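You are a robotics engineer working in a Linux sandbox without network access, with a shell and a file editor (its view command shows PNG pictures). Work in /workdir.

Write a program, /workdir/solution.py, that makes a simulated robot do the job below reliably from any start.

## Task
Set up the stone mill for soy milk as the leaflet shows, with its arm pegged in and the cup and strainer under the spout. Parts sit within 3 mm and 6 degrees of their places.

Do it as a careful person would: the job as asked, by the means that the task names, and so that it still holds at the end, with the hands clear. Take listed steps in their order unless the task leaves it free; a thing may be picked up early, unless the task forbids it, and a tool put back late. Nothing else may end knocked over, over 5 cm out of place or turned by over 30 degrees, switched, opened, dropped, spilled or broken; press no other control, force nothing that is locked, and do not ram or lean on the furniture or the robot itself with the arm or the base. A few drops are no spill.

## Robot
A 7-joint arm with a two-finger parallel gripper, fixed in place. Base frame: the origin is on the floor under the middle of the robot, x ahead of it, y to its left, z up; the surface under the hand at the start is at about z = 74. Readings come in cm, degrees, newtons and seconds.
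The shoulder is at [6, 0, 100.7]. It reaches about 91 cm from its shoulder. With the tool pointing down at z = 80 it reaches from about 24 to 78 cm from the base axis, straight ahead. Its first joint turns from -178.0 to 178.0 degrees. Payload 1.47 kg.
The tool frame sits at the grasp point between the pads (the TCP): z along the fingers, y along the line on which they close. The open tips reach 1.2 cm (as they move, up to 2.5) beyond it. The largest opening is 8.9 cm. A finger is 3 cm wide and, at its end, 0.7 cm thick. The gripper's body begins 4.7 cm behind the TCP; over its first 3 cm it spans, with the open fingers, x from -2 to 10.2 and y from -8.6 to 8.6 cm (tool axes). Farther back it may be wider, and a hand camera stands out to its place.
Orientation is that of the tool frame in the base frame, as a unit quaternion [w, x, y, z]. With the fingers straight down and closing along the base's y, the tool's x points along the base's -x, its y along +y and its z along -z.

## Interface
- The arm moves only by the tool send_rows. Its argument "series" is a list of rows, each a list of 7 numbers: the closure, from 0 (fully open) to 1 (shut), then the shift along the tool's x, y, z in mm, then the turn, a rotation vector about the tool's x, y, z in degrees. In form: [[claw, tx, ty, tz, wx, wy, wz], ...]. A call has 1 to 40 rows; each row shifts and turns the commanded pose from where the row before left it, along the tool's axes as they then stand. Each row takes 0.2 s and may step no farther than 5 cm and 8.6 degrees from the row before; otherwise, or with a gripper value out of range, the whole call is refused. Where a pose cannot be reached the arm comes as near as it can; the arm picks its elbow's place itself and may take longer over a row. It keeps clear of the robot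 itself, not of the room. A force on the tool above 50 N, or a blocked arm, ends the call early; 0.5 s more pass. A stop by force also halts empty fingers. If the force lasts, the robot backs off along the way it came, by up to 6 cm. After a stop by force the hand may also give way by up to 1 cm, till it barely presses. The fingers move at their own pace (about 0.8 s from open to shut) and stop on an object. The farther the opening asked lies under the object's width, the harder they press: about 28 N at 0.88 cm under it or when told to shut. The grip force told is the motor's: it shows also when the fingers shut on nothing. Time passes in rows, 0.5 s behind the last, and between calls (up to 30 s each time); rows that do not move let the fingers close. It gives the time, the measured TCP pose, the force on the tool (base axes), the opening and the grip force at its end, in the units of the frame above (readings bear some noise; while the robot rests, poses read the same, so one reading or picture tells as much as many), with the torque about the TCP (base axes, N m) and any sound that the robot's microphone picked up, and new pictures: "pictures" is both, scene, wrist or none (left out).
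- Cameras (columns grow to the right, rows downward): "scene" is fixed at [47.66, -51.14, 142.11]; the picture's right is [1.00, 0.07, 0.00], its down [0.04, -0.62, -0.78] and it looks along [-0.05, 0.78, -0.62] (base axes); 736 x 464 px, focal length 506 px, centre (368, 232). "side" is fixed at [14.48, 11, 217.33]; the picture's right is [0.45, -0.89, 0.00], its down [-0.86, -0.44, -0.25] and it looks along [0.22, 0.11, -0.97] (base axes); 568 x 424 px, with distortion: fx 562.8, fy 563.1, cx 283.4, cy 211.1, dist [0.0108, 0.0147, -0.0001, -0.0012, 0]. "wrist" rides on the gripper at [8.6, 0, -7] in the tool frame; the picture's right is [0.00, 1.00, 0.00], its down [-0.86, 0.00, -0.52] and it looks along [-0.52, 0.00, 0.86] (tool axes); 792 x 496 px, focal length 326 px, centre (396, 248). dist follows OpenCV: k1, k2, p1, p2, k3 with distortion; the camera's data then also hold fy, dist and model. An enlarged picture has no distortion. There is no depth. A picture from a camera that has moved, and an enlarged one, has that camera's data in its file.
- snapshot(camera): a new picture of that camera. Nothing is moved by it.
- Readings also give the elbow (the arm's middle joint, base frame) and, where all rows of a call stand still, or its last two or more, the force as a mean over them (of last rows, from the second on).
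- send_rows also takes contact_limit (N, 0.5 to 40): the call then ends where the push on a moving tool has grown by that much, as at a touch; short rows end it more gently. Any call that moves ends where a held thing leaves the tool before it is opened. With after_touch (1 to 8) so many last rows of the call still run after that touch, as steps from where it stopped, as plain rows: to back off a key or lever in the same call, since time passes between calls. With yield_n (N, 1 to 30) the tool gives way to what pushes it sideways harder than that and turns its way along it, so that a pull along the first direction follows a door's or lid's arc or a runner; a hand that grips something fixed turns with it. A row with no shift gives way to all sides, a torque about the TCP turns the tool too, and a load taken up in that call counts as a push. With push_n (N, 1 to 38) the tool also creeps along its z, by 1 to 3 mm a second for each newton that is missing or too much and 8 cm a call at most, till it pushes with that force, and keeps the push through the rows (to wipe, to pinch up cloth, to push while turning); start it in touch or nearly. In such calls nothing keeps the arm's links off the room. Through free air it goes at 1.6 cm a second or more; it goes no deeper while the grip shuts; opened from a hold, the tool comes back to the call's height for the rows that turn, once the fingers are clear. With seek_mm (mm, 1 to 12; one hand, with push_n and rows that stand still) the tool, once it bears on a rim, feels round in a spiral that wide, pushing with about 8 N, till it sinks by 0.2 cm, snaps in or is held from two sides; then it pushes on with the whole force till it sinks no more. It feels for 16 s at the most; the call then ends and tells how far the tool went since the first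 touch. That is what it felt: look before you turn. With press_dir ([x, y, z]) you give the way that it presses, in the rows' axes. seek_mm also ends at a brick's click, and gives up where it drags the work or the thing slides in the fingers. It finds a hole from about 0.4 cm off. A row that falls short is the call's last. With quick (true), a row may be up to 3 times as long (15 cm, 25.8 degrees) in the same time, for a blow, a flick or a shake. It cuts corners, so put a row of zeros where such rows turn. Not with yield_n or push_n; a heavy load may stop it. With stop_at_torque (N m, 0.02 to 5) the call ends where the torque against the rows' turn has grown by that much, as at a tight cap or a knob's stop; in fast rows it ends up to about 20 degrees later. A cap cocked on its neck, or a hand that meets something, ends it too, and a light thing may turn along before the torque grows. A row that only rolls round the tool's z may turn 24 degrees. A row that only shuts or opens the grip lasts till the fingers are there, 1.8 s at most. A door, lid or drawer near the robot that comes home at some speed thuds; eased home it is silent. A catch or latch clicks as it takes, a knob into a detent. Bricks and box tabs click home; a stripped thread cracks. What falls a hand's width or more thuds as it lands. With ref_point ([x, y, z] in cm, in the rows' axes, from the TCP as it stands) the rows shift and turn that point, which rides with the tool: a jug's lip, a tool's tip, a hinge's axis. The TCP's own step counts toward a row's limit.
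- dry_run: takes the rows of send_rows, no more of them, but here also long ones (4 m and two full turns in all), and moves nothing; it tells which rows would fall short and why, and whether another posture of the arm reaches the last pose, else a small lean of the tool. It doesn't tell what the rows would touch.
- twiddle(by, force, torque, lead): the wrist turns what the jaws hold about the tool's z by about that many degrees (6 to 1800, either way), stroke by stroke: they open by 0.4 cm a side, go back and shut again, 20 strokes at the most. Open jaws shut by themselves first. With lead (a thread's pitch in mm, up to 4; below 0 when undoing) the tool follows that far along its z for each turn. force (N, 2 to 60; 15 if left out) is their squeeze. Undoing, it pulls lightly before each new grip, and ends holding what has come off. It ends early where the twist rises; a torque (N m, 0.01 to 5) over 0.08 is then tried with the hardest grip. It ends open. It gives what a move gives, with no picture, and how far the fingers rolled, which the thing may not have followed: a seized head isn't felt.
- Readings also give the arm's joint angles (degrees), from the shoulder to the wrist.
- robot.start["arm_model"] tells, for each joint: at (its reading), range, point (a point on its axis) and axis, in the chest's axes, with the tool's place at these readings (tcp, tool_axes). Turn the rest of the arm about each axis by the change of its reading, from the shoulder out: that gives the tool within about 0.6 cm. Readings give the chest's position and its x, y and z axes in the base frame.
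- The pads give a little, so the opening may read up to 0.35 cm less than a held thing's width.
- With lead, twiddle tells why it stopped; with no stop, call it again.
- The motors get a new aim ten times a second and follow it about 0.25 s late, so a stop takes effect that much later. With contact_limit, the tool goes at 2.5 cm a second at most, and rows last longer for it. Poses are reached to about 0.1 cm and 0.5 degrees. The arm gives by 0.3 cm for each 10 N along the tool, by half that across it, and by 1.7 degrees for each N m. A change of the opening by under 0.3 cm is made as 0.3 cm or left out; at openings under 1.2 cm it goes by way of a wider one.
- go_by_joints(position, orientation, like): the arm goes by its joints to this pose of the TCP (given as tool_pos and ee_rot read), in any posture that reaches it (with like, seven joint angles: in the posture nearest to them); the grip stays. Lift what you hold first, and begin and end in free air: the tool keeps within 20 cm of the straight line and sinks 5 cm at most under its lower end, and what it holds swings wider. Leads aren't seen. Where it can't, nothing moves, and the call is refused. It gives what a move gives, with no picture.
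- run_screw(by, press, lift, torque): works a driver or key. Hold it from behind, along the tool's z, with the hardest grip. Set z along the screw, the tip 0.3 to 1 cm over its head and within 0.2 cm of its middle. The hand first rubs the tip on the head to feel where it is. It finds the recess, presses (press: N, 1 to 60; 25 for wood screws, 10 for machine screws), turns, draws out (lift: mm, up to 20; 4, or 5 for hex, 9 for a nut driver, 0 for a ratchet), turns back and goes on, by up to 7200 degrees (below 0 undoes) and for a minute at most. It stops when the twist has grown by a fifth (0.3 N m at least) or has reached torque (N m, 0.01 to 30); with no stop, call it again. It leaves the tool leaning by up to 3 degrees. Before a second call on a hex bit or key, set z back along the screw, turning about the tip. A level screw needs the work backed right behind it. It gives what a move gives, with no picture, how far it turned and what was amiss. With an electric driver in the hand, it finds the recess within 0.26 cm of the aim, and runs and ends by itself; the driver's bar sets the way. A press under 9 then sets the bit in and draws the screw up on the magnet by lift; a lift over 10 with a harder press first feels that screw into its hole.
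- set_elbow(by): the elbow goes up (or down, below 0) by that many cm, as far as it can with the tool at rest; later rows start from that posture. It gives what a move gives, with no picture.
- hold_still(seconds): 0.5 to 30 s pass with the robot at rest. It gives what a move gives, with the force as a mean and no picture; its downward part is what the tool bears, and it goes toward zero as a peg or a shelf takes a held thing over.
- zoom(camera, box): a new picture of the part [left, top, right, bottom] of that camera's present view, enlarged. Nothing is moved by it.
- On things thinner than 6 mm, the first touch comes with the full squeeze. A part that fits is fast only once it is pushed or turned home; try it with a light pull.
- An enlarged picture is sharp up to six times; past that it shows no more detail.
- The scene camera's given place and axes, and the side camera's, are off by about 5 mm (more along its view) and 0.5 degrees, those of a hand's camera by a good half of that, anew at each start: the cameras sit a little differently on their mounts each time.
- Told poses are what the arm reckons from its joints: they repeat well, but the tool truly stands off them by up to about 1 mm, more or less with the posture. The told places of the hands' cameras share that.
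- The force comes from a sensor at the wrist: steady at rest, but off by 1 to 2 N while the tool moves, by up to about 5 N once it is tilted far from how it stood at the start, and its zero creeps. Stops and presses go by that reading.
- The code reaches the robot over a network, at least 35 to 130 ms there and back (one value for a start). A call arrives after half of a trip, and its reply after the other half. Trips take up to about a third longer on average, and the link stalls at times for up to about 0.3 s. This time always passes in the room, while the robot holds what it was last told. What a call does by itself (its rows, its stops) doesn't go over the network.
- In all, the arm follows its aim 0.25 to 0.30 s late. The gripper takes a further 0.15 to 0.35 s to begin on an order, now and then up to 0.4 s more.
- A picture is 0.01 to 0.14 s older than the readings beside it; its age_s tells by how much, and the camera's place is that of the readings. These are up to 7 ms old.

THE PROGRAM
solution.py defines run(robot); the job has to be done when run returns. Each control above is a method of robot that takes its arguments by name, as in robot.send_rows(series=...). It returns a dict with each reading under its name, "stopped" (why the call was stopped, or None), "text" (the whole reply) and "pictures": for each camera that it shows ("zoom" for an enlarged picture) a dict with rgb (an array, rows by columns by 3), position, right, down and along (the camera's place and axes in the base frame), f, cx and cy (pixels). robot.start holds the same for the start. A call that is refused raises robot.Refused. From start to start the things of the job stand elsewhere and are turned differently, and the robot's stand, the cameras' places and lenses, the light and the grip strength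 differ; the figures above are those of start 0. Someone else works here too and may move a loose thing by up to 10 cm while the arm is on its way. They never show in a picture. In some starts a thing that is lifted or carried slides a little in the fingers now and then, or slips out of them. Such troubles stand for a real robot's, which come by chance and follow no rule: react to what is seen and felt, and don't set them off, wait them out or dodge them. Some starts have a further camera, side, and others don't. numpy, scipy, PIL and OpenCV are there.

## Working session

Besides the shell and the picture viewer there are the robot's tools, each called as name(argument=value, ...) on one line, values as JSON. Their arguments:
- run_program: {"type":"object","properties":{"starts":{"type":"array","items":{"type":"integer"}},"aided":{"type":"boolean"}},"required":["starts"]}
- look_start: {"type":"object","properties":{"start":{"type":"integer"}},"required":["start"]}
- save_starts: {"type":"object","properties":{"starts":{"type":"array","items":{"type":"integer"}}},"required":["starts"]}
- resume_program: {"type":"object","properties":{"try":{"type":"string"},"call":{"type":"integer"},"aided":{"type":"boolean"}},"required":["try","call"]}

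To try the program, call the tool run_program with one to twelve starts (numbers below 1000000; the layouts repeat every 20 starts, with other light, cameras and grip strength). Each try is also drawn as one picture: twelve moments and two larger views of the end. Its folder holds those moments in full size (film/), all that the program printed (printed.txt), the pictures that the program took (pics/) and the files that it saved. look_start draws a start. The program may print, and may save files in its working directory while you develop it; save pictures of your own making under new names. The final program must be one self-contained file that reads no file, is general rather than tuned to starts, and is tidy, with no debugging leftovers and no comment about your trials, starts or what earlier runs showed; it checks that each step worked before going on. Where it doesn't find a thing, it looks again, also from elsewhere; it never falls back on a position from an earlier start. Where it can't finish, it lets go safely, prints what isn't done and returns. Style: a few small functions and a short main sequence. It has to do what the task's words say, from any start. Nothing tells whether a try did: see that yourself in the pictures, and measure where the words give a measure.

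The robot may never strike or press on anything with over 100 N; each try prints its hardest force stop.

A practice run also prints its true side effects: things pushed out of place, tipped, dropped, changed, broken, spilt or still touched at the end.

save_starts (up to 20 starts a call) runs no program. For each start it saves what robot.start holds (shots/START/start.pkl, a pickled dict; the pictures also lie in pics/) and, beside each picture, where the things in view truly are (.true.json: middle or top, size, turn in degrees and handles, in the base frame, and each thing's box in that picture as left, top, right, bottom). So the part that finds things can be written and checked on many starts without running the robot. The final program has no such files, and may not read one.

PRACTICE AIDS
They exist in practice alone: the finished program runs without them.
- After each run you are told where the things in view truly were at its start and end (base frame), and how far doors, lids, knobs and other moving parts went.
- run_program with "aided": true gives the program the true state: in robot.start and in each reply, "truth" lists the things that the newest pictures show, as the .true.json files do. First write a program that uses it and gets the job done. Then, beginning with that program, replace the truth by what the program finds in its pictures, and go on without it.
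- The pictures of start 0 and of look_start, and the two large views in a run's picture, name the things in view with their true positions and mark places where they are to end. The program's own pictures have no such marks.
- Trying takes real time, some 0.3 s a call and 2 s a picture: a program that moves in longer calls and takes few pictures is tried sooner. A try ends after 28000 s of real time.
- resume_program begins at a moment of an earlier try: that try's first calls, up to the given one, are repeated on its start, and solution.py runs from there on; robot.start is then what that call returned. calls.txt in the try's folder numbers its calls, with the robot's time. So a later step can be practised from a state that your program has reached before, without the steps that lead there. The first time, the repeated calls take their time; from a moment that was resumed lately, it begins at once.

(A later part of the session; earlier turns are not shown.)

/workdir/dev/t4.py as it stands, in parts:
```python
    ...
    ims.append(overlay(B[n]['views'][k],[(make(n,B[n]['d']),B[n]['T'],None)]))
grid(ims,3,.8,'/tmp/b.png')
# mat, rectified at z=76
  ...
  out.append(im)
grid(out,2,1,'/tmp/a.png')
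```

run_program(starts=[0,1,2,3,4,5,6,7,8,9], aided=true)

```text
start 0: the program ran to its end; ended at 24 s after 23 calls; force stops 0; side effects: none; picture: runs/007_start0/film.png
truly, at the start (base frame, cm): stone mill basin middle [48.8, 34.7, 79.9], turned 77.0 degrees; brass pivot middle [15.5, 47.3, 76.4], turned 47.0 degrees; top millstone middle [23.1, 52.4, 77.5], turned -125.0 degrees; mill arm middle [15.3, 56.1, 76.5], turned -125.0 degrees; locking peg middle [26.6, 45.4, 76.2], turned 72.0 degrees; mill handle middle [19.9, 44.6, 78.6], turned -15.0 degrees; bean hopper middle [63.5, 16.9, 77.4], turned 120.0 degrees; soy milk cup middle [69.0, 3.3, 77.6], turned 62.0 degrees; pulp strainer middle [65.4, -6.7, 76.2], turned -173.0 degrees; bamboo spout middle [55.3, 13.3, 76.2], turned 80.0 degrees
truly, at the end (base frame, cm): stone mill basin middle [48.8, 34.7, 79.9], turned 77.0 degrees; brass pivot middle [15.5, 47.3, 76.4], turned 47.0 degrees; top millstone middle [23.1, 52.4, 77.5], turned -125.0 degrees; mill arm middle [15.3, 56.1, 76.5], turned -125.0 degrees; locking peg middle [26.6, 45.4, 76.2], turned 72.0 degrees; mill handle middle [19.9, 44.6, 78.6], turned -15.0 degrees; bean hopper middle [63.5, 16.9, 77.4], turned 120.0 degrees; soy milk cup middle [69.0, 3.3, 77.6], turned 62.0 degrees; pulp strainer middle [65.4, -6.7, 76.2], turned -173.0 degrees; bamboo spout middle [55.3, 13.3, 76.2], turned 80.0 degrees; green draining board middle [17.0, 52.4, 75.2], turned -35.0 degrees
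[ 18.  44. 118.] [ 73. -24.   1. 116.   1.  60.  -1.] [72.6, -23.9, 1.8, 116.0, 1.2, 60.0, -1.0] 0.31 3.5 2.4 None
[ 47.  19. 118.] [ 23. -24.   1. 116.   1.  60.  -1.] [23.2, -23.9, 1.4, 116.0, 1.1, 60.2, -0.9] 0.07 6.0 1.8 None
[ 47. -19. 118.] [-27. -24.   1. 116.   1.  60.  -1.] [-26.9, -24.0, 1.5, 116.1, 0.8, 60.1, -0.6] 0.07 8.7 1.8 None
[ 53.  -3. 108.] [-11. -17.   2. 124.  20.  53.   8.] [-11.2, -17.0, 1.8, 124.3, 20.0, 53.0, 7.8] 0.09 10.7 1.3 None
[ 52.  13. 108.] [ 20. -17.   2. 124. -18.  53.  -9.] [19.8, -16.9, 2.3, 124.2, -18.5, 52.9, -9.1] 0.12 12.3 1.1 None
[ 48.  30. 107.] [ 33.   1.   1. 100.   3.  71.  76.] [26.7, 1.4, 7.6, 99.9, 3.0, 71.3, 75.5] 0.25 15.5 2.1 None
[ 42.  29. 104.] [ 34. -18.   4. 131.   2.  45.  -2.] [33.1, -18.2, 5.3, 130.6, 2.9, 45.5, -2.3] 0.23 17.9 1.7 None
[ 44.  35. 107.] [ 42.   1.   2. 100.  -3.  71. -75.] [39.9, 1.4, 4.0, 99.9, -3.2, 71.3, -75.6] 0.23 20.3 2.0 None
[ 30.  35. 106.] [ 39. -16.  -1. 126.  38.  71. -78.] [38.4, -16.2, -0.8, 126.1, 38.6, 70.3, -78.1] 0.13 22.0 1.3 None
[  9.  41. 108.] [ 88. -30.   4. 134. -17.  56.  -8.] [85.3, -29.7, 6.4, 134.5, -15.6, 55.3, -9.1] 0.3 24.2 1.6 None

start 1: the program ran to its end; ended at 24 s after 23 calls; force stops 1, the hardest at 50 N; side effects: none; picture: runs/007_start1/film.png
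truly, at the start (base frame, cm): stone mill basin middle [43.9, -13.3, 79.9], turned -153.0 degrees; brass pivot middle [49.4, 28.4, 75.4], turned 37.0 degrees; top millstone middle [47.3, 13.4, 77.3], turned 156.0 degrees; mill arm middle [38.7, 27.5, 75.7], turned 50.0 degrees; locking peg middle [30.8, 8.0, 76.2], turned 31.0 degrees; mill handle middle [29.2, 16.6, 78.6], turned 48.0 degrees; bean hopper middle [52.4, -33.7, 76.3], turned 140.0 degrees; soy milk cup middle [47.1, -48.5, 77.6], turned 7.0 degrees; pulp strainer middle [33.3, -52.0, 76.7], turned 162.0 degrees; bamboo spout middle [34.4, -35.3, 76.2], turned -143.0 degrees; green draining board middle [37.3, 18.7, 75.2], turned -103.0 degrees
truly, at the end (base frame, cm): stone mill basin middle [43.9, -13.3, 79.9], turned -153.0 degrees; brass pivot middle [49.4, 28.4, 75.4], turned 37.0 degrees; top millstone middle [47.3, 13.4, 77.3], turned 156.0 degrees; mill arm middle [38.7, 27.5, 75.7], turned 50.0 degrees; locking peg middle [30.8, 8.0, 76.2], turned 31.0 degrees; mill handle middle [29.2, 16.6, 78.6], turned 48.0 degrees; bean hopper middle [52.4, -33.7, 76.3], turned 140.0 degrees; soy milk cup middle [47.1, -48.5, 77.6], turned 7.0 degrees; pulp strainer middle [33.3, -52.0, 76.7], turned 162.0 degrees; bamboo spout middle [34.4, -35.3, 76.2], turned -143.0 degrees; green draining board middle [38.3, -42.2, 74.5], turned -90.0 degrees
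[ 47. -19. 118.] [-18. -24.  -5. 116.  -3.  60.   3.] [-17.2, -24.0, -5.8, 115.9, -3.8, 60.3, 2.7] 0.52 3.7 2.3 None
[ 47.  19. 118.] [ 29. -24.  -3. 116.  -2.  60.   1.] [28.7, -24.0, -3.0, 116.2, -1.8, 59.8, 1.0] 0.07 6.3 1.5 None
[ 18.  44. 118.] [ 77. -24.  -1. 116.  -1.  60.   1.] [67.7, -24.1, 0.7, 116.0, 0.1, 60.2, 0.5] 0.07 8.2 1.2 the force on the tool passed its limit at 50 N (the readings are from after the stop); the commanded pose is now the measured one
[ 26.  20. 108.] [ 63. -55.  -0. 148. -22.  73.   4.] [60.7, -55.6, 0.7, 148.0, -20.8, 72.2, 1.9] 0.15 9.7 1.0 None
[ 34.   6. 108.] [  3. -56.  -4. 148.  18.  71.   1.] [3.2, -55.7, -3.7, 148.4, 17.7, 70.8, 1.0] 0.15 12.6 1.8 None
[ 42.  -9. 107.] [-10. -28.  -2. 128.  -5.  73. -72.] [-8.5, -27.5, -3.1, 127.6, -5.1, 72.6, -72.1] 0.23 15.0 1.4 None
[ 36. -11. 104.] [-13. -52.  -5. 152.  -6.  57.   5.] [-13.3, -51.6, -4.4, 152.3, -5.5, 57.0, 4.7] 0.21 17.6 1.3 None
[ 40. -15. 107.] [-25. -28.  -1. 128.   3.  72.  74.] [-25.8, -27.4, -0.5, 127.5, 3.2, 72.6, 73.6] 0.22 19.9 1.5 None
[ 45. -25. 106.] [-18.  -9.   1. 120. -39.  68.  76.] [-17.9, -9.1, 1.0, 119.6, -39.1, 68.1, 75.7] 0.12 21.8 1.1 None
[ 29. -39. 108.] [-63. -21.  -3. 128.  18.  53.   9.] [-63.8, -21.0, -2.3, 127.9, 18.5, 53.4, 8.5] 0.29 24.1 1.3 None

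start 2: the program ran to its end; ended at 24 s after 23 calls; force stops 0; side effects: none; picture: runs/007_start2/film.png
truly, at the start (base frame, cm): stone mill basin middle [44.7, 32.1, 79.9], turned 63.0 degrees; brass pivot middle [28.1, 63.5, 74.6], turned 50.0 degrees; top millstone middle [30.3, 49.9, 77.5], turned -141.0 degrees; mill arm middle [17.7, 47.2, 75.7], turned -103.0 degrees; locking peg middle [19.1, 63.0, 76.2], turned -8.0 degrees; mill handle middle [31.8, 61.8, 75.4], turned 130.0 degrees; bean hopper middle [59.2, 18.0, 77.4], turned 84.0 degrees; soy milk cup middle [75.1, 10.4, 77.6], turned -83.0 degrees; pulp strainer middle [61.6, 1.5, 76.7], turned 59.0 degrees; bamboo spout middle [55.7, 9.4, 76.2], turned -6.0 degrees; green draining board middle [24.4, 51.6, 75.2], turned -51.0 degrees
truly, at the end (base frame, cm): stone mill basin middle [44.7, 32.1, 79.9], turned 63.0 degrees; brass pivot middle [28.1, 63.5, 74.6], turned 50.0 degrees; top millstone middle [30.3, 49.9, 77.5], turned -141.0 degrees; mill arm middle [17.7, 47.2, 75.7], turned -103.0 degrees; locking peg middle [19.1, 63.0, 76.2], turned -8.0 degrees; mill handle middle [31.8, 61.8, 75.4], turned 130.0 degrees; bean hopper middle [59.2, 18.0, 77.4], turned 84.0 degrees; soy milk cup middle [75.1, 10.4, 77.6], turned -83.0 degrees; pulp strainer middle [61.6, 1.5, 76.7], turned 59.0 degrees; bamboo spout middle [55.7, 9.4, 76.2], turned -6.0 degrees; green draining board middle [24.4, 51.6, 75.2], turned -51.0 degrees
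[ 18.  44. 118.] [ 73. -24.   1. 116.   1.  60.  -1.] [72.4, -24.0, 2.1, 116.3, 1.0, 59.9, -0.9] 0.29 3.5 2.4 None
[ 47.  19. 118.] [ 23. -24.   1. 116.   1.  60.  -1.] [22.9, -23.9, 1.8, 116.1, 1.0, 59.9, -1.0] 0.07 6.2 1.7 None
[ 47. -19. 118.] [-27. -24.   1. 116.   1.  60.  -1.] [-26.9, -23.8, 1.5, 116.0, 1.1, 60.1, -1.0] 0.07 8.8 1.6 None
[ 54.   0. 108.] [ -8. -17.   2. 124.  20.  53.   8.] [-7.8, -16.6, 2.0, 124.0, 19.4, 53.1, 8.6] 0.1 10.1 0.9 None
[ 51.  16. 108.] [ 23. -17.   2. 124. -18.  53.  -9.] [22.3, -16.9, 2.8, 124.6, -18.3, 52.3, -9.2] 0.12 12.5 1.4 None
[ 44.  27. 107.] [ 33.  -8.   1. 110.   3.  70.  75.] [29.1, -7.9, 4.7, 110.2, 4.2, 70.4, 74.0] 0.22 15.1 1.5 None
[ 38.  27. 104.] [ 32. -28.   6. 139.   5.  47.  -4.] [32.2, -28.4, 6.4, 138.8, 4.8, 47.3, -3.8] 0.22 17.6 1.4 None
[ 40.  32. 107.] [ 44.  -8.   1. 110.  -3.  70. -75.] [44.1, -8.0, 0.9, 110.4, -3.3, 70.1, -75.0] 0.23 19.9 1.4 None
[ 35.  43. 106.] [ 42.  -1.  -1. 112.  39.  66. -73.] [43.8, -1.3, -2.0, 111.4, 38.8, 66.3, -72.6] 0.08 21.7 1.1 None
[ 14.  49. 108.] [ 84. -12.   1. 120. -19.  52. -10.] [81.2, -12.3, 4.4, 120.2, -18.0, 51.6, -10.2] 0.28 23.8 1.3 None

start 3: the program ran to its end; ended at 28 s after 25 calls; force stops 0; side effects: none; picture: runs/007_start3/film.png
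truly, at the start (base frame, cm): stone mill basin middle [40.3, -1.1, 79.9], turned -162.0 degrees; brass pivot middle [32.2, 29.9, 76.4], turned 18.0 degrees; top millstone middle [48.7, 19.3, 77.5], turned -175.0 degrees; mill arm middle [49.3, 28.1, 75.5], turned -5.0 degrees; locking peg middle [48.9, 33.1, 76.2], turned 91.0 degrees; mill handle middle [34.2, 36.6, 78.6], turned 57.0 degrees; bean hopper middle [42.2, -25.9, 77.4], turned 110.0 degrees; soy milk cup middle [49.8, -42.1, 77.2], turned 81.0 degrees; pulp strainer middle [29.4, -40.8, 76.7], turned 137.0 degrees; bamboo spout middle [30.2, -22.9, 76.2], turned 59.0 degrees; green draining board middle [38.7, 25.4, 75.2], turned -92.0 degrees
truly, at the end (base frame, cm): stone mill basin middle [40.3, -1.1, 79.9], turned -162.0 degrees; brass pivot middle [32.2, 29.9, 76.4], turned 18.0 degrees; top millstone middle [48.7, 19.3, 77.5], turned -175.0 degrees; mill arm middle [49.3, 28.1, 75.5], turned -5.0 degrees; locking peg middle [48.9, 33.1, 76.2], turned 91.0 degrees; mill handle middle [34.2, 36.6, 78.6], turned 57.0 degrees; bean hopper middle [42.2, -25.9, 77.4], turned 110.0 degrees; soy milk cup middle [49.8, -42.1, 77.2], turned 81.0 degrees; pulp strainer middle [29.4, -40.8, 76.7], turned 137.0 degrees; bamboo spout middle [30.2, -22.9, 76.2], turned 59.0 degrees; green draining board middle [38.7, 25.4, 75.2], turned -92.0 degrees
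[ 18.  44. 118.] [ 71. -24.   3. 116.   2.  60.  -1.] [72.5, -23.9, 1.9, 116.0, 1.1, 60.2, -1.1] 0.31 3.5 2.3 None
[ 47.  19. 118.] [ 23. -24.   1. 116.   1.  60.  -1.] [22.7, -24.0, 1.8, 116.1, 1.3, 60.0, -1.0] 0.07 6.4 1.9 None
[ 47. -19. 118.] [-27. -24.   1. 116.   1.  60.  -1.] [-27.2, -24.3, 1.9, 116.4, 0.9, 59.8, -0.6] 0.07 9.3 1.8 None
refused it found no way there; nothing moved [-27. -24.   2. 116.   1.  60.  -1.] [-66. -40.  -2. 141.  18.  61.   5.]
refused it found no way there; nothing moved [-27. -24.   2. 116.   1.  60.  -1.] [-65. -37. -12. 141.  24.  62. -36.]
[ 21. -35. 106.] [-84. -24.  -3. 132.  37.  74. -81.] [-80.4, -24.3, -6.4, 132.5, 35.3, 73.7, -79.5] 0.29 12.9 2.0 None
[ 36. -20. 108.] [-32. -40.   6. 141. -15.  60.  -8.] [-30.7, -40.1, 5.7, 141.2, -15.3, 59.7, -7.2] 0.32 15.4 1.7 None
[ 37.  -4. 107.] [-16. -39.   4. 135.   6.  77.  69.] [-16.5, -39.5, 4.4, 135.4, 6.7, 76.8, 69.1] 0.2 18.0 1.8 None
[ 32.  -1. 104.] [-11. -67.   6. 158.   8.  67.  -8.] [-10.3, -66.9, 5.1, 157.7, 7.5, 67.0, -7.2] 0.37 20.7 1.8 None
[ 37.   2. 107.] [  5. -39.   1. 135.  -2.  76. -73.] [5.7, -39.3, 0.5, 135.4, -2.9, 76.5, -72.7] 0.22 23.2 1.8 None
[ 43.  12. 106.] [  1. -22.  -3. 131.  37.  73. -80.] [2.2, -22.5, -3.6, 131.2, 36.6, 73.2, -79.7] 0.11 25.2 1.3 None
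[ 29.  29. 108.] [ 53. -38.   6. 140. -15.  59.  -8.] [51.5, -38.0, 7.0, 139.9, -14.3, 58.3, -8.7] 0.32 27.7 1.9 None

start 4: the program ran to its end; ended at 23 s after 23 calls; force stops 0; side effects: none; picture: runs/007_start4/film.png
truly, at the start (base frame, cm): stone mill basin middle [54.6, 4.5, 79.9], turned -101.0 degrees; brass pivot middle [40.8, 47.7, 76.4], turned -24.0 degrees; top millstone middle [53.1, 30.7, 77.5], turned -96.0 degrees; mill arm middle [39.6, 38.9, 76.3], turned -107.0 degrees; locking peg middle [35.1, 31.0, 75.6], turned -169.0 degrees; mill handle middle [43.5, 27.6, 78.6], turned 119.0 degrees; bean hopper middle [50.5, -19.7, 77.4], turned -49.0 degrees; soy milk cup middle [52.7, -32.0, 77.6], turned -40.0 degrees; pulp strainer middle [38.5, -34.3, 76.7], turned -159.0 degrees; bamboo spout middle [35.3, -19.0, 76.2], turned 52.0 degrees; green draining board middle [44.3, -25.5, 74.5], turned -85.0 degrees
truly, at the end (base frame, cm): stone mill basin middle [54.6, 4.5, 79.9], turned -101.0 degrees; brass pivot middle [40.8, 47.7, 76.4], turned -24.0 degrees; top millstone middle [53.1, 30.7, 77.5], turned -96.0 degrees; mill arm middle [39.6, 38.9, 76.3], turned -107.0 degrees; locking peg middle [35.1, 31.0, 75.6], turned -169.0 degrees; mill handle middle [43.5, 27.6, 78.6], turned 119.0 degrees; bean hopper middle [50.5, -19.7, 77.4], turned -49.0 degrees; soy milk cup middle [52.7, -32.0, 77.6], turned -40.0 degrees; pulp strainer middle [38.5, -34.3, 76.7], turned -159.0 degrees; bamboo spout middle [35.3, -19.0, 76.2], turned 52.0 degrees; green draining board middle [44.3, -25.5, 74.5], turned -85.0 degrees
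[ 47. -19. 118.] [-32. -24.   5. 116.   3.  60.  -3.] [-31.9, -23.9, 5.3, 115.8, 3.3, 60.3, -2.4] 0.32 3.8 2.8 None
[ 47.  19. 118.] [ 18. -24.   5. 116.   3.  60.  -3.] [17.2, -24.0, 6.1, 115.9, 3.5, 60.4, -2.5] 0.08 5.6 1.3 None
[ 18.  44. 118.] [ 68. -24.   5. 116.   3.  60.  -3.] [65.9, -24.2, 6.8, 116.1, 4.5, 60.1, -3.3] 0.08 8.2 1.8 None
[ 29.  33. 108.] [ 64. -30.  -1. 135. -20.  57.  -5.] [62.2, -30.5, 0.7, 135.2, -19.3, 56.1, -6.1] 0.09 9.5 0.9 None
[ 40.  22. 108.] [ 27. -30.  -2. 135.  19.  56.   7.] [27.7, -30.3, -2.3, 135.0, 18.1, 56.3, 6.9] 0.12 11.8 1.5 None
[ 51.   7. 107.] [ 12. -11.  -1. 113.  -3.  70. -75.] [12.0, -10.8, -1.1, 113.1, -3.5, 70.5, -74.7] 0.25 14.2 1.5 None
[ 46.   4. 104.] [  9. -31.  -3. 141.  -2.  48.   2.] [8.3, -31.5, -2.6, 141.0, -2.0, 48.1, 1.4] 0.22 16.6 1.5 None
[ 52.   1. 107.] [  1. -11.  -1. 113.   3.  70.  75.] [-0.2, -10.8, 0.0, 113.1, 3.2, 70.4, 74.8] 0.22 18.9 1.3 None
[ 43.  -9. 106.] [  3. -23.   3. 132. -37.  74.  80.] [2.3, -23.2, 4.1, 131.6, -36.2, 74.0, 79.9] 0.12 20.6 1.1 None
[ 31. -27. 108.] [-49. -39.  -6. 141.  15.  59.   8.] [-47.6, -39.1, -7.1, 140.6, 14.3, 59.1, 8.3] 0.32 23.0 1.5 None

start 5: the program ran to its end; ended at 24 s after 23 calls; force stops 0; side effects: none; picture: runs/007_start5/film.png
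truly, at the start (base frame, cm): stone mill basin middle [52.2, -7.3, 79.9], turned 3.0 degrees; brass pivot middle [44.4, 18.0, 76.4], turned -50.0 degrees; top millstone middle [54.3, 13.5, 77.3], turned -24.0 degrees; mill arm middle [46.6, 29.2, 76.1], turned -134.0 degrees; locking peg middle [35.2, 30.9, 74.6], turned -25.0 degrees; mill handle middle [43.1, 13.4, 78.6], turned 139.0 degrees; bean hopper middle [55.3, -35.5, 76.3], turned -103.0 degrees; soy milk cup middle [51.4, -49.7, 77.6], turned 103.0 degrees; pulp strainer middle [33.5, -44.4, 76.3], turned 113.0 degrees; bamboo spout middle [37.2, -31.8, 76.2], turned 127.0 degrees; green draining board middle [44.6, 21.6, 75.2], turned -101.0 degrees
truly, at the end (base frame, cm): stone mill basin middle [52.2, -7.3, 79.9], turned 3.0 degrees; brass pivot middle [44.4, 18.0, 76.4], turned -50.0 degrees; top millstone middle [54.3, 13.5, 77.3], turned -24.0 degrees; mill arm middle [46.6, 29.2, 76.1], turned -134.0 degrees; locking peg middle [35.2, 30.9, 74.6], turned -25.0 degrees; mill handle middle [43.1, 13.4, 78.6], turned 139.0 degrees; bean hopper middle [55.3, -35.5, 76.3], turned -103.0 degrees; soy milk cup middle [51.4, -49.7, 77.6], turned 103.0 degrees; pulp strainer middle [33.5, -44.4, 76.3], turned 113.0 degrees; bamboo spout middle [37.2, -31.8, 76.2], turned 127.0 degrees; green draining board middle [43.9, -40.6, 74.5], turned -80.0 degrees
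[ 47. -19. 118.] [-18. -24.  -5. 116.  -3.  60.   3.] [-17.6, -23.9, -5.6, 115.8, -3.7, 60.2, 2.7] 0.47 3.6 2.8 None
[ 47.  19. 118.] [ 29. -24.  -3. 116.  -2.  60.   1.] [28.6, -23.9, -2.7, 116.0, -1.7, 60.2, 1.2] 0.08 5.5 1.4 None
[ 18.  44. 118.] [ 77. -24.  -1. 116.  -1.  60.   1.] [74.2, -24.0, 0.5, 116.0, 0.5, 60.2, -0.4] 0.07 8.1 1.7 None
[ 31.  23. 108.] [ 55. -43.  -1. 143. -22.  64.  -1.] [53.3, -43.4, -0.5, 142.7, -20.5, 63.3, -2.3] 0.13 9.5 0.9 None
[ 39.   9. 108.] [  7. -43.  -3. 143.  18.  63.   4.] [7.6, -43.4, -2.6, 142.8, 18.1, 62.6, 4.1] 0.13 12.1 1.8 None
[ 49.  -4. 107.] [ -3. -15.  -0. 117.  -3.  70. -74.] [-1.8, -14.7, -1.2, 116.9, -3.5, 70.3, -74.3] 0.24 14.5 1.7 None
[ 44.  -6. 104.] [ -5. -36.  -3. 144.  -3.  50.   2.] [-5.2, -35.7, -3.1, 143.9, -2.8, 49.7, 2.3] 0.21 17.1 1.7 None
[ 48. -10. 107.] [-14. -15.  -1. 117.   3.  70.  75.] [-15.2, -14.8, 0.3, 117.0, 3.7, 70.2, 74.5] 0.22 19.4 2.3 None
[ 47. -23. 106.] [-15.  -9.   1. 119. -39.  68.  75.] [-19.4, -9.1, 5.2, 119.6, -38.2, 67.4, 74.8] 0.08 21.4 1.5 None
[ 31. -38. 108.] [-60. -21.  -3. 128.  18.  53.   9.] [-58.2, -20.9, -4.1, 127.8, 17.3, 53.0, 9.4] 0.29 23.6 1.7 None

start 6: the program ran to its end; ended at 24 s after 23 calls; force stops 0; side effects: none; picture: runs/007_start6/film.png
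truly, at the start (base frame, cm): stone mill basin middle [42.8, 38.9, 79.9], turned -148.0 degrees; brass pivot middle [10.4, 56.4, 76.4], turned 20.0 degrees; top millstone middle [19.8, 57.4, 77.5], turned -132.0 degrees; mill arm middle [8.6, 64.5, 75.7], turned -155.0 degrees; locking peg middle [23.5, 51.2, 76.2], turned -158.0 degrees; mill handle middle [-2.7, 64.5, 75.1], turned -139.0 degrees; bean hopper middle [54.8, 23.7, 77.4], turned 109.0 degrees; soy milk cup middle [61.8, 11.3, 77.6], turned -112.0 degrees; pulp strainer middle [52.4, 4.4, 76.7], turned -20.0 degrees; bamboo spout middle [44.4, 13.0, 76.2], turned 77.0 degrees; green draining board middle [13.7, 58.1, 75.2], turned -42.0 degrees; stone mill leaflet middle [54.1, 68.1, 87.3], turned -37.0 degrees
truly, at the end (base frame, cm): stone mill basin middle [42.8, 38.9, 79.9], turned -148.0 degrees; brass pivot middle [10.4, 56.4, 76.4], turned 20.0 degrees; top millstone middle [19.8, 57.4, 77.5], turned -132.0 degrees; mill arm middle [8.6, 64.5, 75.7], turned -155.0 degrees; locking peg middle [23.5, 51.2, 76.2], turned -158.0 degrees; mill handle middle [-2.7, 64.5, 75.1], turned -139.0 degrees; bean hopper middle [54.8, 23.7, 77.4], turned 109.0 degrees; soy milk cup middle [61.8, 11.3, 77.6], turned -112.0 degrees; pulp strainer middle [52.4, 4.4, 76.7], turned -20.0 degrees; bamboo spout middle [44.4, 13.0, 76.2], turned 77.0 degrees; green draining board middle [13.7, 58.1, 75.2], turned -42.0 degrees
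[ 18.  44. 118.] [ 73. -24.   1. 116.   1.  60.  -1.] [72.6, -24.1, 1.9, 116.3, 1.1, 59.8, -1.0] 0.28 3.2 1.9 None
[ 47.  19. 118.] [ 23. -24.   1. 116.   1.  60.  -1.] [22.9, -23.9, 1.7, 116.0, 0.9, 60.0, -0.6] 0.07 5.9 1.6 None
[ 47. -19. 118.] [-27. -24.   1. 116.   1.  60.  -1.] [-26.4, -23.9, 1.0, 116.1, 0.9, 60.1, -0.8] 0.07 7.9 1.1 None
[ 45.   2. 108.] [ -8. -33.   3. 137.  22.  59.   3.] [-7.8, -33.3, 2.2, 136.9, 21.7, 58.3, 3.4] 0.11 10.1 1.1 None
[ 41.  18. 108.] [ 33. -33.   2. 137. -19.  58.  -6.] [32.0, -33.3, 3.0, 136.9, -17.9, 57.5, -7.0] 0.13 11.8 1.0 None
[ 43.  34. 107.] [ 36.  -2.   6. 103.   3.  71.  75.] [32.9, -1.6, 8.4, 103.4, 3.7, 70.8, 75.1] 0.27 14.3 1.5 None
[ 37.  33. 104.] [ 41. -21.   5. 133.   3.  46.  -2.] [41.1, -21.4, 4.9, 133.3, 2.8, 46.0, -2.1] 0.23 16.8 1.5 None
[ 38.  39. 107.] [ 50.  -2.   2. 104.  -3.  71. -75.] [49.3, -1.8, 2.2, 103.6, -3.2, 70.6, -75.4] 0.23 19.5 1.3 None
[ 25.  47. 106.] [ 53.  -3.   1. 114.  39.  67. -74.] [50.5, -3.6, 3.4, 114.0, 39.4, 66.5, -73.7] 0.09 21.4 1.0 None
[  3.  49. 108.] [ 94. -14.   5. 122. -17.  52. -10.] [90.8, -14.5, 7.8, 122.1, -16.6, 51.9, -10.5] 0.28 23.5 1.2 None

start 7: the program ran to its end; ended at 25 s after 23 calls; force stops 0; side effects: none; picture: runs/007_start7/film.png
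truly, at the start (base frame, cm): stone mill basin middle [43.3, 43.1, 79.9], turned 35.0 degrees; brass pivot middle [12.2, 67.3, 76.4], turned 34.0 degrees; top millstone middle [34.8, 61.7, 77.3], turned -169.0 degrees; mill arm middle [16.0, 60.0, 75.7], turned 44.0 degrees; locking peg middle [27.9, 67.3, 76.2], turned 47.0 degrees; mill handle middle [10.2, 71.0, 77.6], turned 66.0 degrees; bean hopper middle [57.6, 32.4, 77.4], turned -173.0 degrees; soy milk cup middle [74.8, 19.2, 77.2], turned 138.0 degrees; pulp strainer middle [63.7, 10.1, 76.7], turned 94.0 degrees; bamboo spout middle [55.2, 15.3, 76.2], turned 154.0 degrees
truly, at the end (base frame, cm): stone mill basin middle [43.3, 43.1, 79.9], turned 35.0 degrees; brass pivot middle [12.2, 67.3, 76.4], turned 34.0 degrees; top millstone middle [34.8, 61.7, 77.3], turned -169.0 degrees; mill arm middle [16.0, 60.0, 75.7], turned 44.0 degrees; locking peg middle [27.9, 67.3, 76.2], turned 47.0 degrees; mill handle middle [10.2, 71.0, 77.6], turned 66.0 degrees; bean hopper middle [57.6, 32.4, 77.4], turned -173.0 degrees; soy milk cup middle [74.8, 19.2, 77.2], turned 138.0 degrees; pulp strainer middle [63.7, 10.1, 76.7], turned 94.0 degrees; bamboo spout middle [55.2, 15.3, 76.2], turned 154.0 degrees; green draining board middle [18.6, 62.3, 75.2], turned -45.0 degrees
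[ 18.  44. 118.] [ 71. -24.   3. 116.   2.  60.  -1.] [72.3, -24.0, 2.0, 116.0, 1.2, 60.2, -0.8] 0.29 3.4 2.4 None
[ 47.  19. 118.] [ 23. -24.   1. 116.   1.  60.  -1.] [23.0, -23.9, 1.7, 116.0, 0.9, 60.1, -0.5] 0.07 6.0 1.8 None
[ 47. -19. 118.] [-27. -24.   1. 116.   1.  60.  -1.] [-26.8, -23.9, 1.6, 116.1, 0.7, 59.9, -0.5] 0.07 8.8 2.0 None
[ 55.   8. 108.] [  3. -13.   1. 120.  19.  52.   9.] [1.9, -12.6, 1.5, 120.4, 19.7, 52.5, 8.7] 0.11 11.1 1.3 None
[ 50.  23. 108.] [ 32. -13.   1. 120. -19.  52. -10.] [31.7, -12.5, 1.4, 120.3, -18.1, 52.1, -10.2] 0.12 13.5 1.4 None
[ 44.  38. 107.] [43.  5.  1. 96.  3. 72. 76.] [34.5, 5.3, 10.6, 95.4, 1.9, 71.9, 76.6] 0.25 16.1 1.5 None
[ 38.  37. 104.] [ 45. -15.   4. 127.   1.  45.  -1.] [43.5, -14.7, 5.2, 127.5, 2.0, 44.8, -1.5] 0.25 18.5 1.3 None
[ 39.  43. 107.] [ 51.   5.   3.  96.  -3.  72. -76.] [48.1, 5.3, 5.9, 95.3, -3.8, 72.1, -75.4] 0.24 20.9 1.4 None
[ 31.  52. 106.] [ 50.  10.   2.  98.  38.  65. -68.] [50.9, 9.9, 1.1, 98.4, 38.5, 65.5, -68.6] 0.1 22.7 1.0 None
[ 10.  57. 108.] [ 89.   0.   1. 107. -18.  52. -12.] [74.5, 0.3, 16.0, 106.9, -18.0, 52.3, -11.9] 0.26 24.7 1.3 None

start 8: the program ran to its end; ended at 24 s after 23 calls; force stops 0; side effects: none; picture: runs/007_start8/film.png
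truly, at the start (base frame, cm): stone mill basin middle [44.9, -3.1, 79.9], turned -175.0 degrees; brass pivot middle [51.0, 28.7, 76.4], turned 88.0 degrees; top millstone middle [46.3, 20.8, 77.5], turned -91.0 degrees; mill arm middle [40.4, 30.5, 75.7], turned 8.0 degrees; locking peg middle [39.5, 18.0, 74.6], turned 98.0 degrees; mill handle middle [40.0, 41.5, 78.6], turned -127.0 degrees; bean hopper middle [53.5, -19.0, 77.4], turned -68.0 degrees; soy milk cup middle [53.7, -40.4, 77.3], turned 107.0 degrees; pulp strainer middle [37.9, -36.5, 76.7], turned 172.0 degrees; bamboo spout middle [36.1, -19.7, 76.2], turned -45.0 degrees; green draining board middle [44.8, -28.1, 74.5], turned -88.0 degrees
truly, at the end (base frame, cm): stone mill basin middle [44.9, -3.1, 79.9], turned -175.0 degrees; brass pivot middle [51.0, 28.7, 76.4], turned 88.0 degrees; top millstone middle [46.3, 20.8, 77.5], turned -91.0 degrees; mill arm middle [40.4, 30.5, 75.7], turned 8.0 degrees; locking peg middle [39.5, 18.0, 74.6], turned 98.0 degrees; mill handle middle [40.0, 41.5, 78.6], turned -127.0 degrees; bean hopper middle [53.5, -19.0, 77.4], turned -68.0 degrees; soy milk cup middle [53.7, -40.4, 77.3], turned 107.0 degrees; pulp strainer middle [37.9, -36.5, 76.7], turned 172.0 degrees; bamboo spout middle [36.1, -19.7, 76.2], turned -45.0 degrees; green draining board middle [44.8, -28.1, 74.5], turned -88.0 degrees
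[ 47. -19. 118.] [-32. -24.   5. 116.   3.  60.  -3.] [-32.7, -24.1, 5.9, 116.1, 3.6, 60.1, -2.8] 0.28 3.8 2.8 None
[ 47.  19. 118.] [ 18. -24.   5. 116.   3.  60.  -3.] [17.3, -23.9, 6.0, 115.8, 3.5, 60.4, -2.4] 0.08 5.9 1.4 None
[ 18.  44. 118.] [ 68. -24.   5. 116.   3.  60.  -3.] [65.8, -24.3, 6.9, 116.2, 4.4, 60.0, -3.4] 0.08 8.6 1.7 None
[ 30.  28. 108.] [ 56. -38.   2. 140. -18.  60.  -5.] [55.8, -38.3, 2.3, 140.1, -18.3, 59.7, -5.1] 0.11 10.8 1.4 None
[ 40.  15. 108.] [ 17. -38.  -2. 140.  18.  60.   5.] [17.0, -38.0, -1.9, 139.9, 18.9, 59.9, 4.9] 0.13 12.6 1.3 None
[ 42.   0. 107.] [  6. -30.  -2. 129.  -5.  73. -72.] [6.6, -30.0, -2.9, 129.5, -5.2, 73.0, -71.4] 0.2 15.0 1.5 None
[ 37.  -2. 104.] [  2. -54.  -5. 153.  -6.  59.   5.] [2.5, -54.6, -5.0, 153.5, -6.3, 58.8, 5.8] 0.21 17.6 1.4 None
[ 41.  -6. 107.] [-11. -30.  -1. 129.   3.  73.  74.] [-10.7, -29.7, -0.7, 129.3, 3.0, 73.2, 73.8] 0.22 19.9 1.5 None
[ 45. -11. 106.] [ -1. -20.   3. 129. -38.  72.  79.] [-1.7, -19.8, 3.7, 129.2, -37.2, 71.7, 78.6] 0.1 21.8 1.1 None
[ 32. -29. 108.] [-50. -34.  -5. 138.  16.  57.   8.] [-49.0, -34.3, -6.1, 137.7, 15.2, 57.1, 8.8] 0.31 24.1 1.4 None

start 9: the program ran to its end; ended at 25 s after 23 calls; force stops 0; side effects: none; picture: runs/007_start9/film.png
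truly, at the start (base frame, cm): stone mill basin middle [53.0, 37.9, 79.9], turned 27.0 degrees; brass pivot middle [8.3, 53.6, 75.4], turned 28.0 degrees; top millstone middle [29.2, 42.9, 77.5], turned -70.0 degrees; mill arm middle [15.8, 47.4, 75.7], turned -6.0 degrees; locking peg middle [18.7, 63.2, 75.6], turned -33.0 degrees; mill handle middle [22.8, 61.1, 78.6], turned -33.0 degrees; bean hopper middle [62.7, 21.4, 77.4], turned 57.0 degrees; soy milk cup middle [73.2, 13.4, 77.6], turned 116.0 degrees; pulp strainer middle [62.1, 5.5, 76.7], turned 28.0 degrees; bamboo spout middle [71.3, 0.0, 75.9], turned -134.0 degrees; green draining board middle [65.9, 12.1, 74.5], turned -47.0 degrees; green draining board middle [23.2, 52.6, 75.2], turned -47.0 degrees
truly, at the end (base frame, cm): stone mill basin middle [53.0, 37.9, 79.9], turned 27.0 degrees; brass pivot middle [8.3, 53.6, 75.4], turned 28.0 degrees; top millstone middle [29.2, 42.9, 77.5], turned -70.0 degrees; mill arm middle [15.8, 47.4, 75.7], turned -6.0 degrees; locking peg middle [18.7, 63.2, 75.6], turned -33.0 degrees; mill handle middle [22.8, 61.1, 78.6], turned -33.0 degrees; bean hopper middle [62.7, 21.4, 77.4], turned 57.0 degrees; soy milk cup middle [73.2, 13.4, 77.6], turned 116.0 degrees; pulp strainer middle [62.1, 5.5, 76.7], turned 28.0 degrees; bamboo spout middle [71.3, 0.0, 75.9], turned -134.0 degrees; green draining board middle [23.2, 52.6, 75.2], turned -47.0 degrees
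[ 18.  44. 118.] [ 73. -24.   1. 116.   1.  60.  -1.] [72.7, -24.0, 1.8, 116.2, 1.1, 60.0, -0.9] 0.31 3.6 2.6 None
[ 47.  19. 118.] [ 23. -24.   1. 116.   1.  60.  -1.] [22.5, -23.7, 1.9, 115.8, 1.4, 60.2, -1.0] 0.07 5.5 1.4 None
[ 47. -19. 118.] [-27. -24.   1. 116.   1.  60.  -1.] [-26.9, -24.0, 1.6, 116.3, 0.9, 59.7, -0.5] 0.07 8.2 1.7 None
[ 58.   0. 108.] [ -5.  -9.   0. 116.  19.  52.  10.] [-6.5, -8.6, 1.5, 116.6, 19.3, 51.8, 9.7] 0.1 10.3 1.2 None
[ 55.  16. 108.] [ 22.  -9.   1. 117. -19.  52. -10.] [21.2, -8.5, 2.0, 116.4, -18.4, 51.9, -10.5] 0.12 12.0 1.2 None
[ 52.  33. 107.] [33. 12.  1. 87.  3. 74. 76.] [32.9, 12.0, 1.9, 86.9, 2.6, 73.7, 76.5] 0.27 14.6 1.6 None
[ 47.  33. 104.] [ 37.  -8.   2. 121.   0.  45.  -0.] [33.0, -8.0, 5.7, 121.0, 1.0, 44.7, -0.7] 0.23 17.9 2.1 None
[ 48.  38. 107.] [ 41.  12.   3.  87.  -4.  74. -76.] [39.0, 12.2, 5.0, 86.5, -4.3, 73.9, -75.7] 0.24 20.4 1.9 None
[ 30.  40. 106.] [ 43. -10.   0. 120.  39.  68. -76.] [42.2, -9.8, 1.2, 120.2, 39.2, 68.1, -75.9] 0.16 22.3 1.3 None
[  9.  45. 108.] [ 90. -22.   3. 129. -18.  53.  -9.] [87.1, -21.7, 5.3, 128.4, -16.8, 53.3, -9.7] 0.29 24.6 1.7 None
```

```bash
cd /workdir && cat runs/007_start1/calls.txt | head -12; python3 - <<'E'
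import pickle,numpy as np
for i in range(20):
    s=pickle.load(open(f'shots/{i}/start.pkl','rb'))
    print(i,np.round(s['tool_pos']),{k:np.round(v['position']).tolist() for k,v in s['pictures'].items() if k!='wrist'}, np.round(s['pictures']['scene']['along'],2))
o,t=pickle.load(open('runs/007_start1/survey.pkl','rb'))
print(o[2][2]['text'])
E
ls runs/007_start1 runs/007_start1/film
```

```text
1 3.7 s go_by_joints
2 3.7 s zoom
3 6.3 s go_by_joints
4 6.4 s zoom
5 8.2 s go_by_joints
6 8.2 s zoom
7 9.7 s go_by_joints
8 9.8 s zoom
9 12.6 s go_by_joints
10 12.7 s zoom
11 15.0 s go_by_joints
12 15.1 s zoom
0 [ 36.  16. 112.] {'scene': [48.0, -51.0, 142.0], 'side': [14.0, 11.0, 217.0]} [-0.05  0.78 -0.62]
1 [ 39.   3. 109.] {'scene': [18.0, -85.0, 198.0], 'side': [14.0, -5.0, 184.0]} [ 0.2   0.48 -0.85]
2 [ 38.  26. 107.] {'scene': [30.0, -32.0, 158.0], 'side': [21.0, 26.0, 186.0]} [ 0.14  0.61 -0.78]
3 [ 41.  35. 104.] {'scene': [2.0, -71.0, 141.0], 'side': [30.0, -17.0, 184.0]} [ 0.44  0.64 -0.63]
4 [ 45. -18. 103.] {'scene': [18.0, 60.0, 164.0], 'side': [65.0, -3.0, 219.0]} [ 0.27 -0.49 -0.83]
5 [ 42.  16. 104.] {'scene': [91.0, 33.0, 167.0], 'side': [-6.0, 2.0, 217.0]} [-0.48 -0.31 -0.82]
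6 [ 31.  42. 107.] {'scene': [-44.0, 50.0, 149.0], 'side': [53.0, 50.0, 187.0]} [ 0.72 -0.11 -0.69]
7 [ 34.  31. 111.] {'scene': [88.0, -24.0, 192.0], 'side': [40.0, 22.0, 184.0]} [-0.29  0.5  -0.82]
8 [ 41. -21. 107.] {'scene': [-10.0, 86.0, 172.0], 'side': [13.0, -1.0, 219.0]} [ 0.42 -0.61 -0.67]
9 [ 40.  28. 107.] {'scene': [-27.0, 35.0, 199.0], 'side': [30.0, 17.0, 185.0]} [ 0.5   0.01 -0.87]
10 [ 38.  11. 108.] {'scene': [-11.0, 56.0, 166.0], 'side': [33.0, 15.0, 182.0]} [ 0.49 -0.14 -0.86]
11 [ 47.  25. 112.] {'scene': [28.0, -50.0, 146.0], 'side': [5.0, 41.0, 187.0]} [ 0.13  0.79 -0.6 ]
12 [ 40.   3. 112.] {'scene': [-32.0, 44.0, 170.0], 'side': [32.0, 5.0, 186.0]} [ 0.52 -0.08 -0.85]
13 [ 42.  20. 104.] {'scene': [-32.0, 38.0, 152.0], 'side': [24.0, 2.0, 217.0]} [ 0.72  0.03 -0.69]
14 [ 44. -15. 106.] {'scene': [-34.0, 80.0, 172.0], 'side': [-0.0, -12.0, 218.0]} [ 0.58 -0.5  -0.64]
15 [ 39.  20. 105.] {'scene': [-4.0, -56.0, 142.0], 'side': [5.0, -16.0, 214.0]} [ 0.52  0.59 -0.61]
16 [ 33.  14. 112.] {'scene': [70.0, -24.0, 161.0], 'side': [17.0, -6.0, 210.0]} [-0.22  0.56 -0.8 ]
17 [ 39.  25. 107.] {'scene': [-34.0, 47.0, 143.0], 'side': [34.0, 18.0, 186.0]} [ 0.79 -0.09 -0.6 ]
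18 [ 35.  40. 103.] {'scene': [37.0, -43.0, 145.0], 'side': [15.0, 0.0, 215.0]} [-0.    0.78 -0.63]
19 [ 45.  30. 105.] {'scene': [-23.0, 54.0, 156.0], 'side': [11.0, 12.0, 215.0]} [ 0.62 -0.19 -0.76]
clock: 8.2
tool_pos: [22.78, 42.4, 117.93]
ee_rot: [-0.135, 0.805, 0.541, 0.2]
wrist_force: [0.2, -0.1, 0.4]
wrist_torque: [0.01, 0.03, 0.01]
grip_width: 8.88
grip_force: 0.0
joint angles: [67.7, -24.1, 0.7, 116.0, 0.1, 60.2, 0.5]
elbow: [3.2, -6.6, 129.58]
chest position: [0.0, 0.0, 100.69]
chest axes: [[1.0, 0.0001, 0.0], [-0.0001, 1.0, 0.0001], [0.0, -0.0001, 1.0]]
stops so far: 1, the hardest at 50 N
stopped: the force on the tool passed its limit at 50 N (the readings are from after the stop); the commanded pose is now the measured one
runs/007_start1:
calls.txt
film
film.png
pics
printed.txt
solution.py
survey.pkl

runs/007_start1/film:
00_0s.png
01_0s.png
02_6s.png
03_6s.png
04_13s.png
05_13s.png
06_18s.png
07_18s.png
08_24s.png
09_24s.png
10_24s.png
11_24s.png
```

View /workdir/runs/007_start1/film.png

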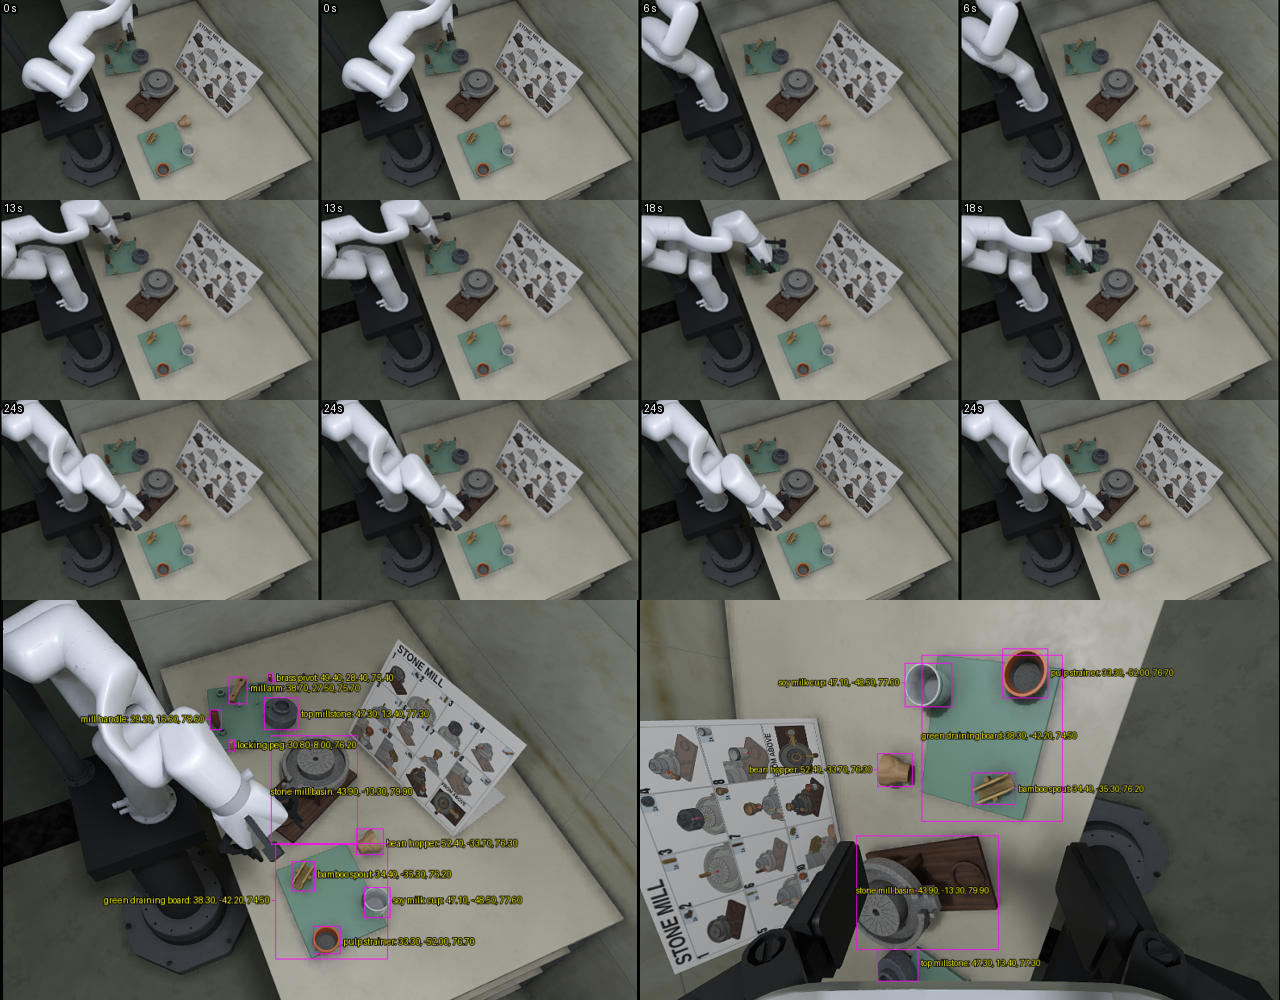

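```bash
cd /workdir && python3 - <<'E'
import pickle,numpy as np,cv2
from PIL import Image
o,t=pickle.load(open('runs/007_start1/survey.pkl','rb'))
s=pickle.load(open('shots/1/start.pkl','rb'))
ims=[x[1]['rgb'] for x in o[:3]]+[s['pictures']['side']['rgb']]
print([i.shape for i in ims])
ims=[cv2.resize(i,(640,400)) for i in ims]
Image.fromarray(np.vstack([np.hstack(ims[:2]),np.hstack(ims[2:])])).save('/tmp/a.png')
ims=[]
for i in range(20):
    s=pickle.load(open(f'shots/{i}/start.pkl','rb'))
    im=cv2.resize(s['pictures']['side']['rgb'],(360,270)); cv2.putText(im,str(i),(5,20),0,.7,(255,255,0),2); ims.append(im)
Image.fromarray(np.vstack([np.hstack(ims[i:i+5]) for i in range(0,20,5)])).save('/tmp/b.png')
E
```

```text
[(496, 792, 3), (496, 792, 3), (496, 792, 3), (424, 568, 3)]
```

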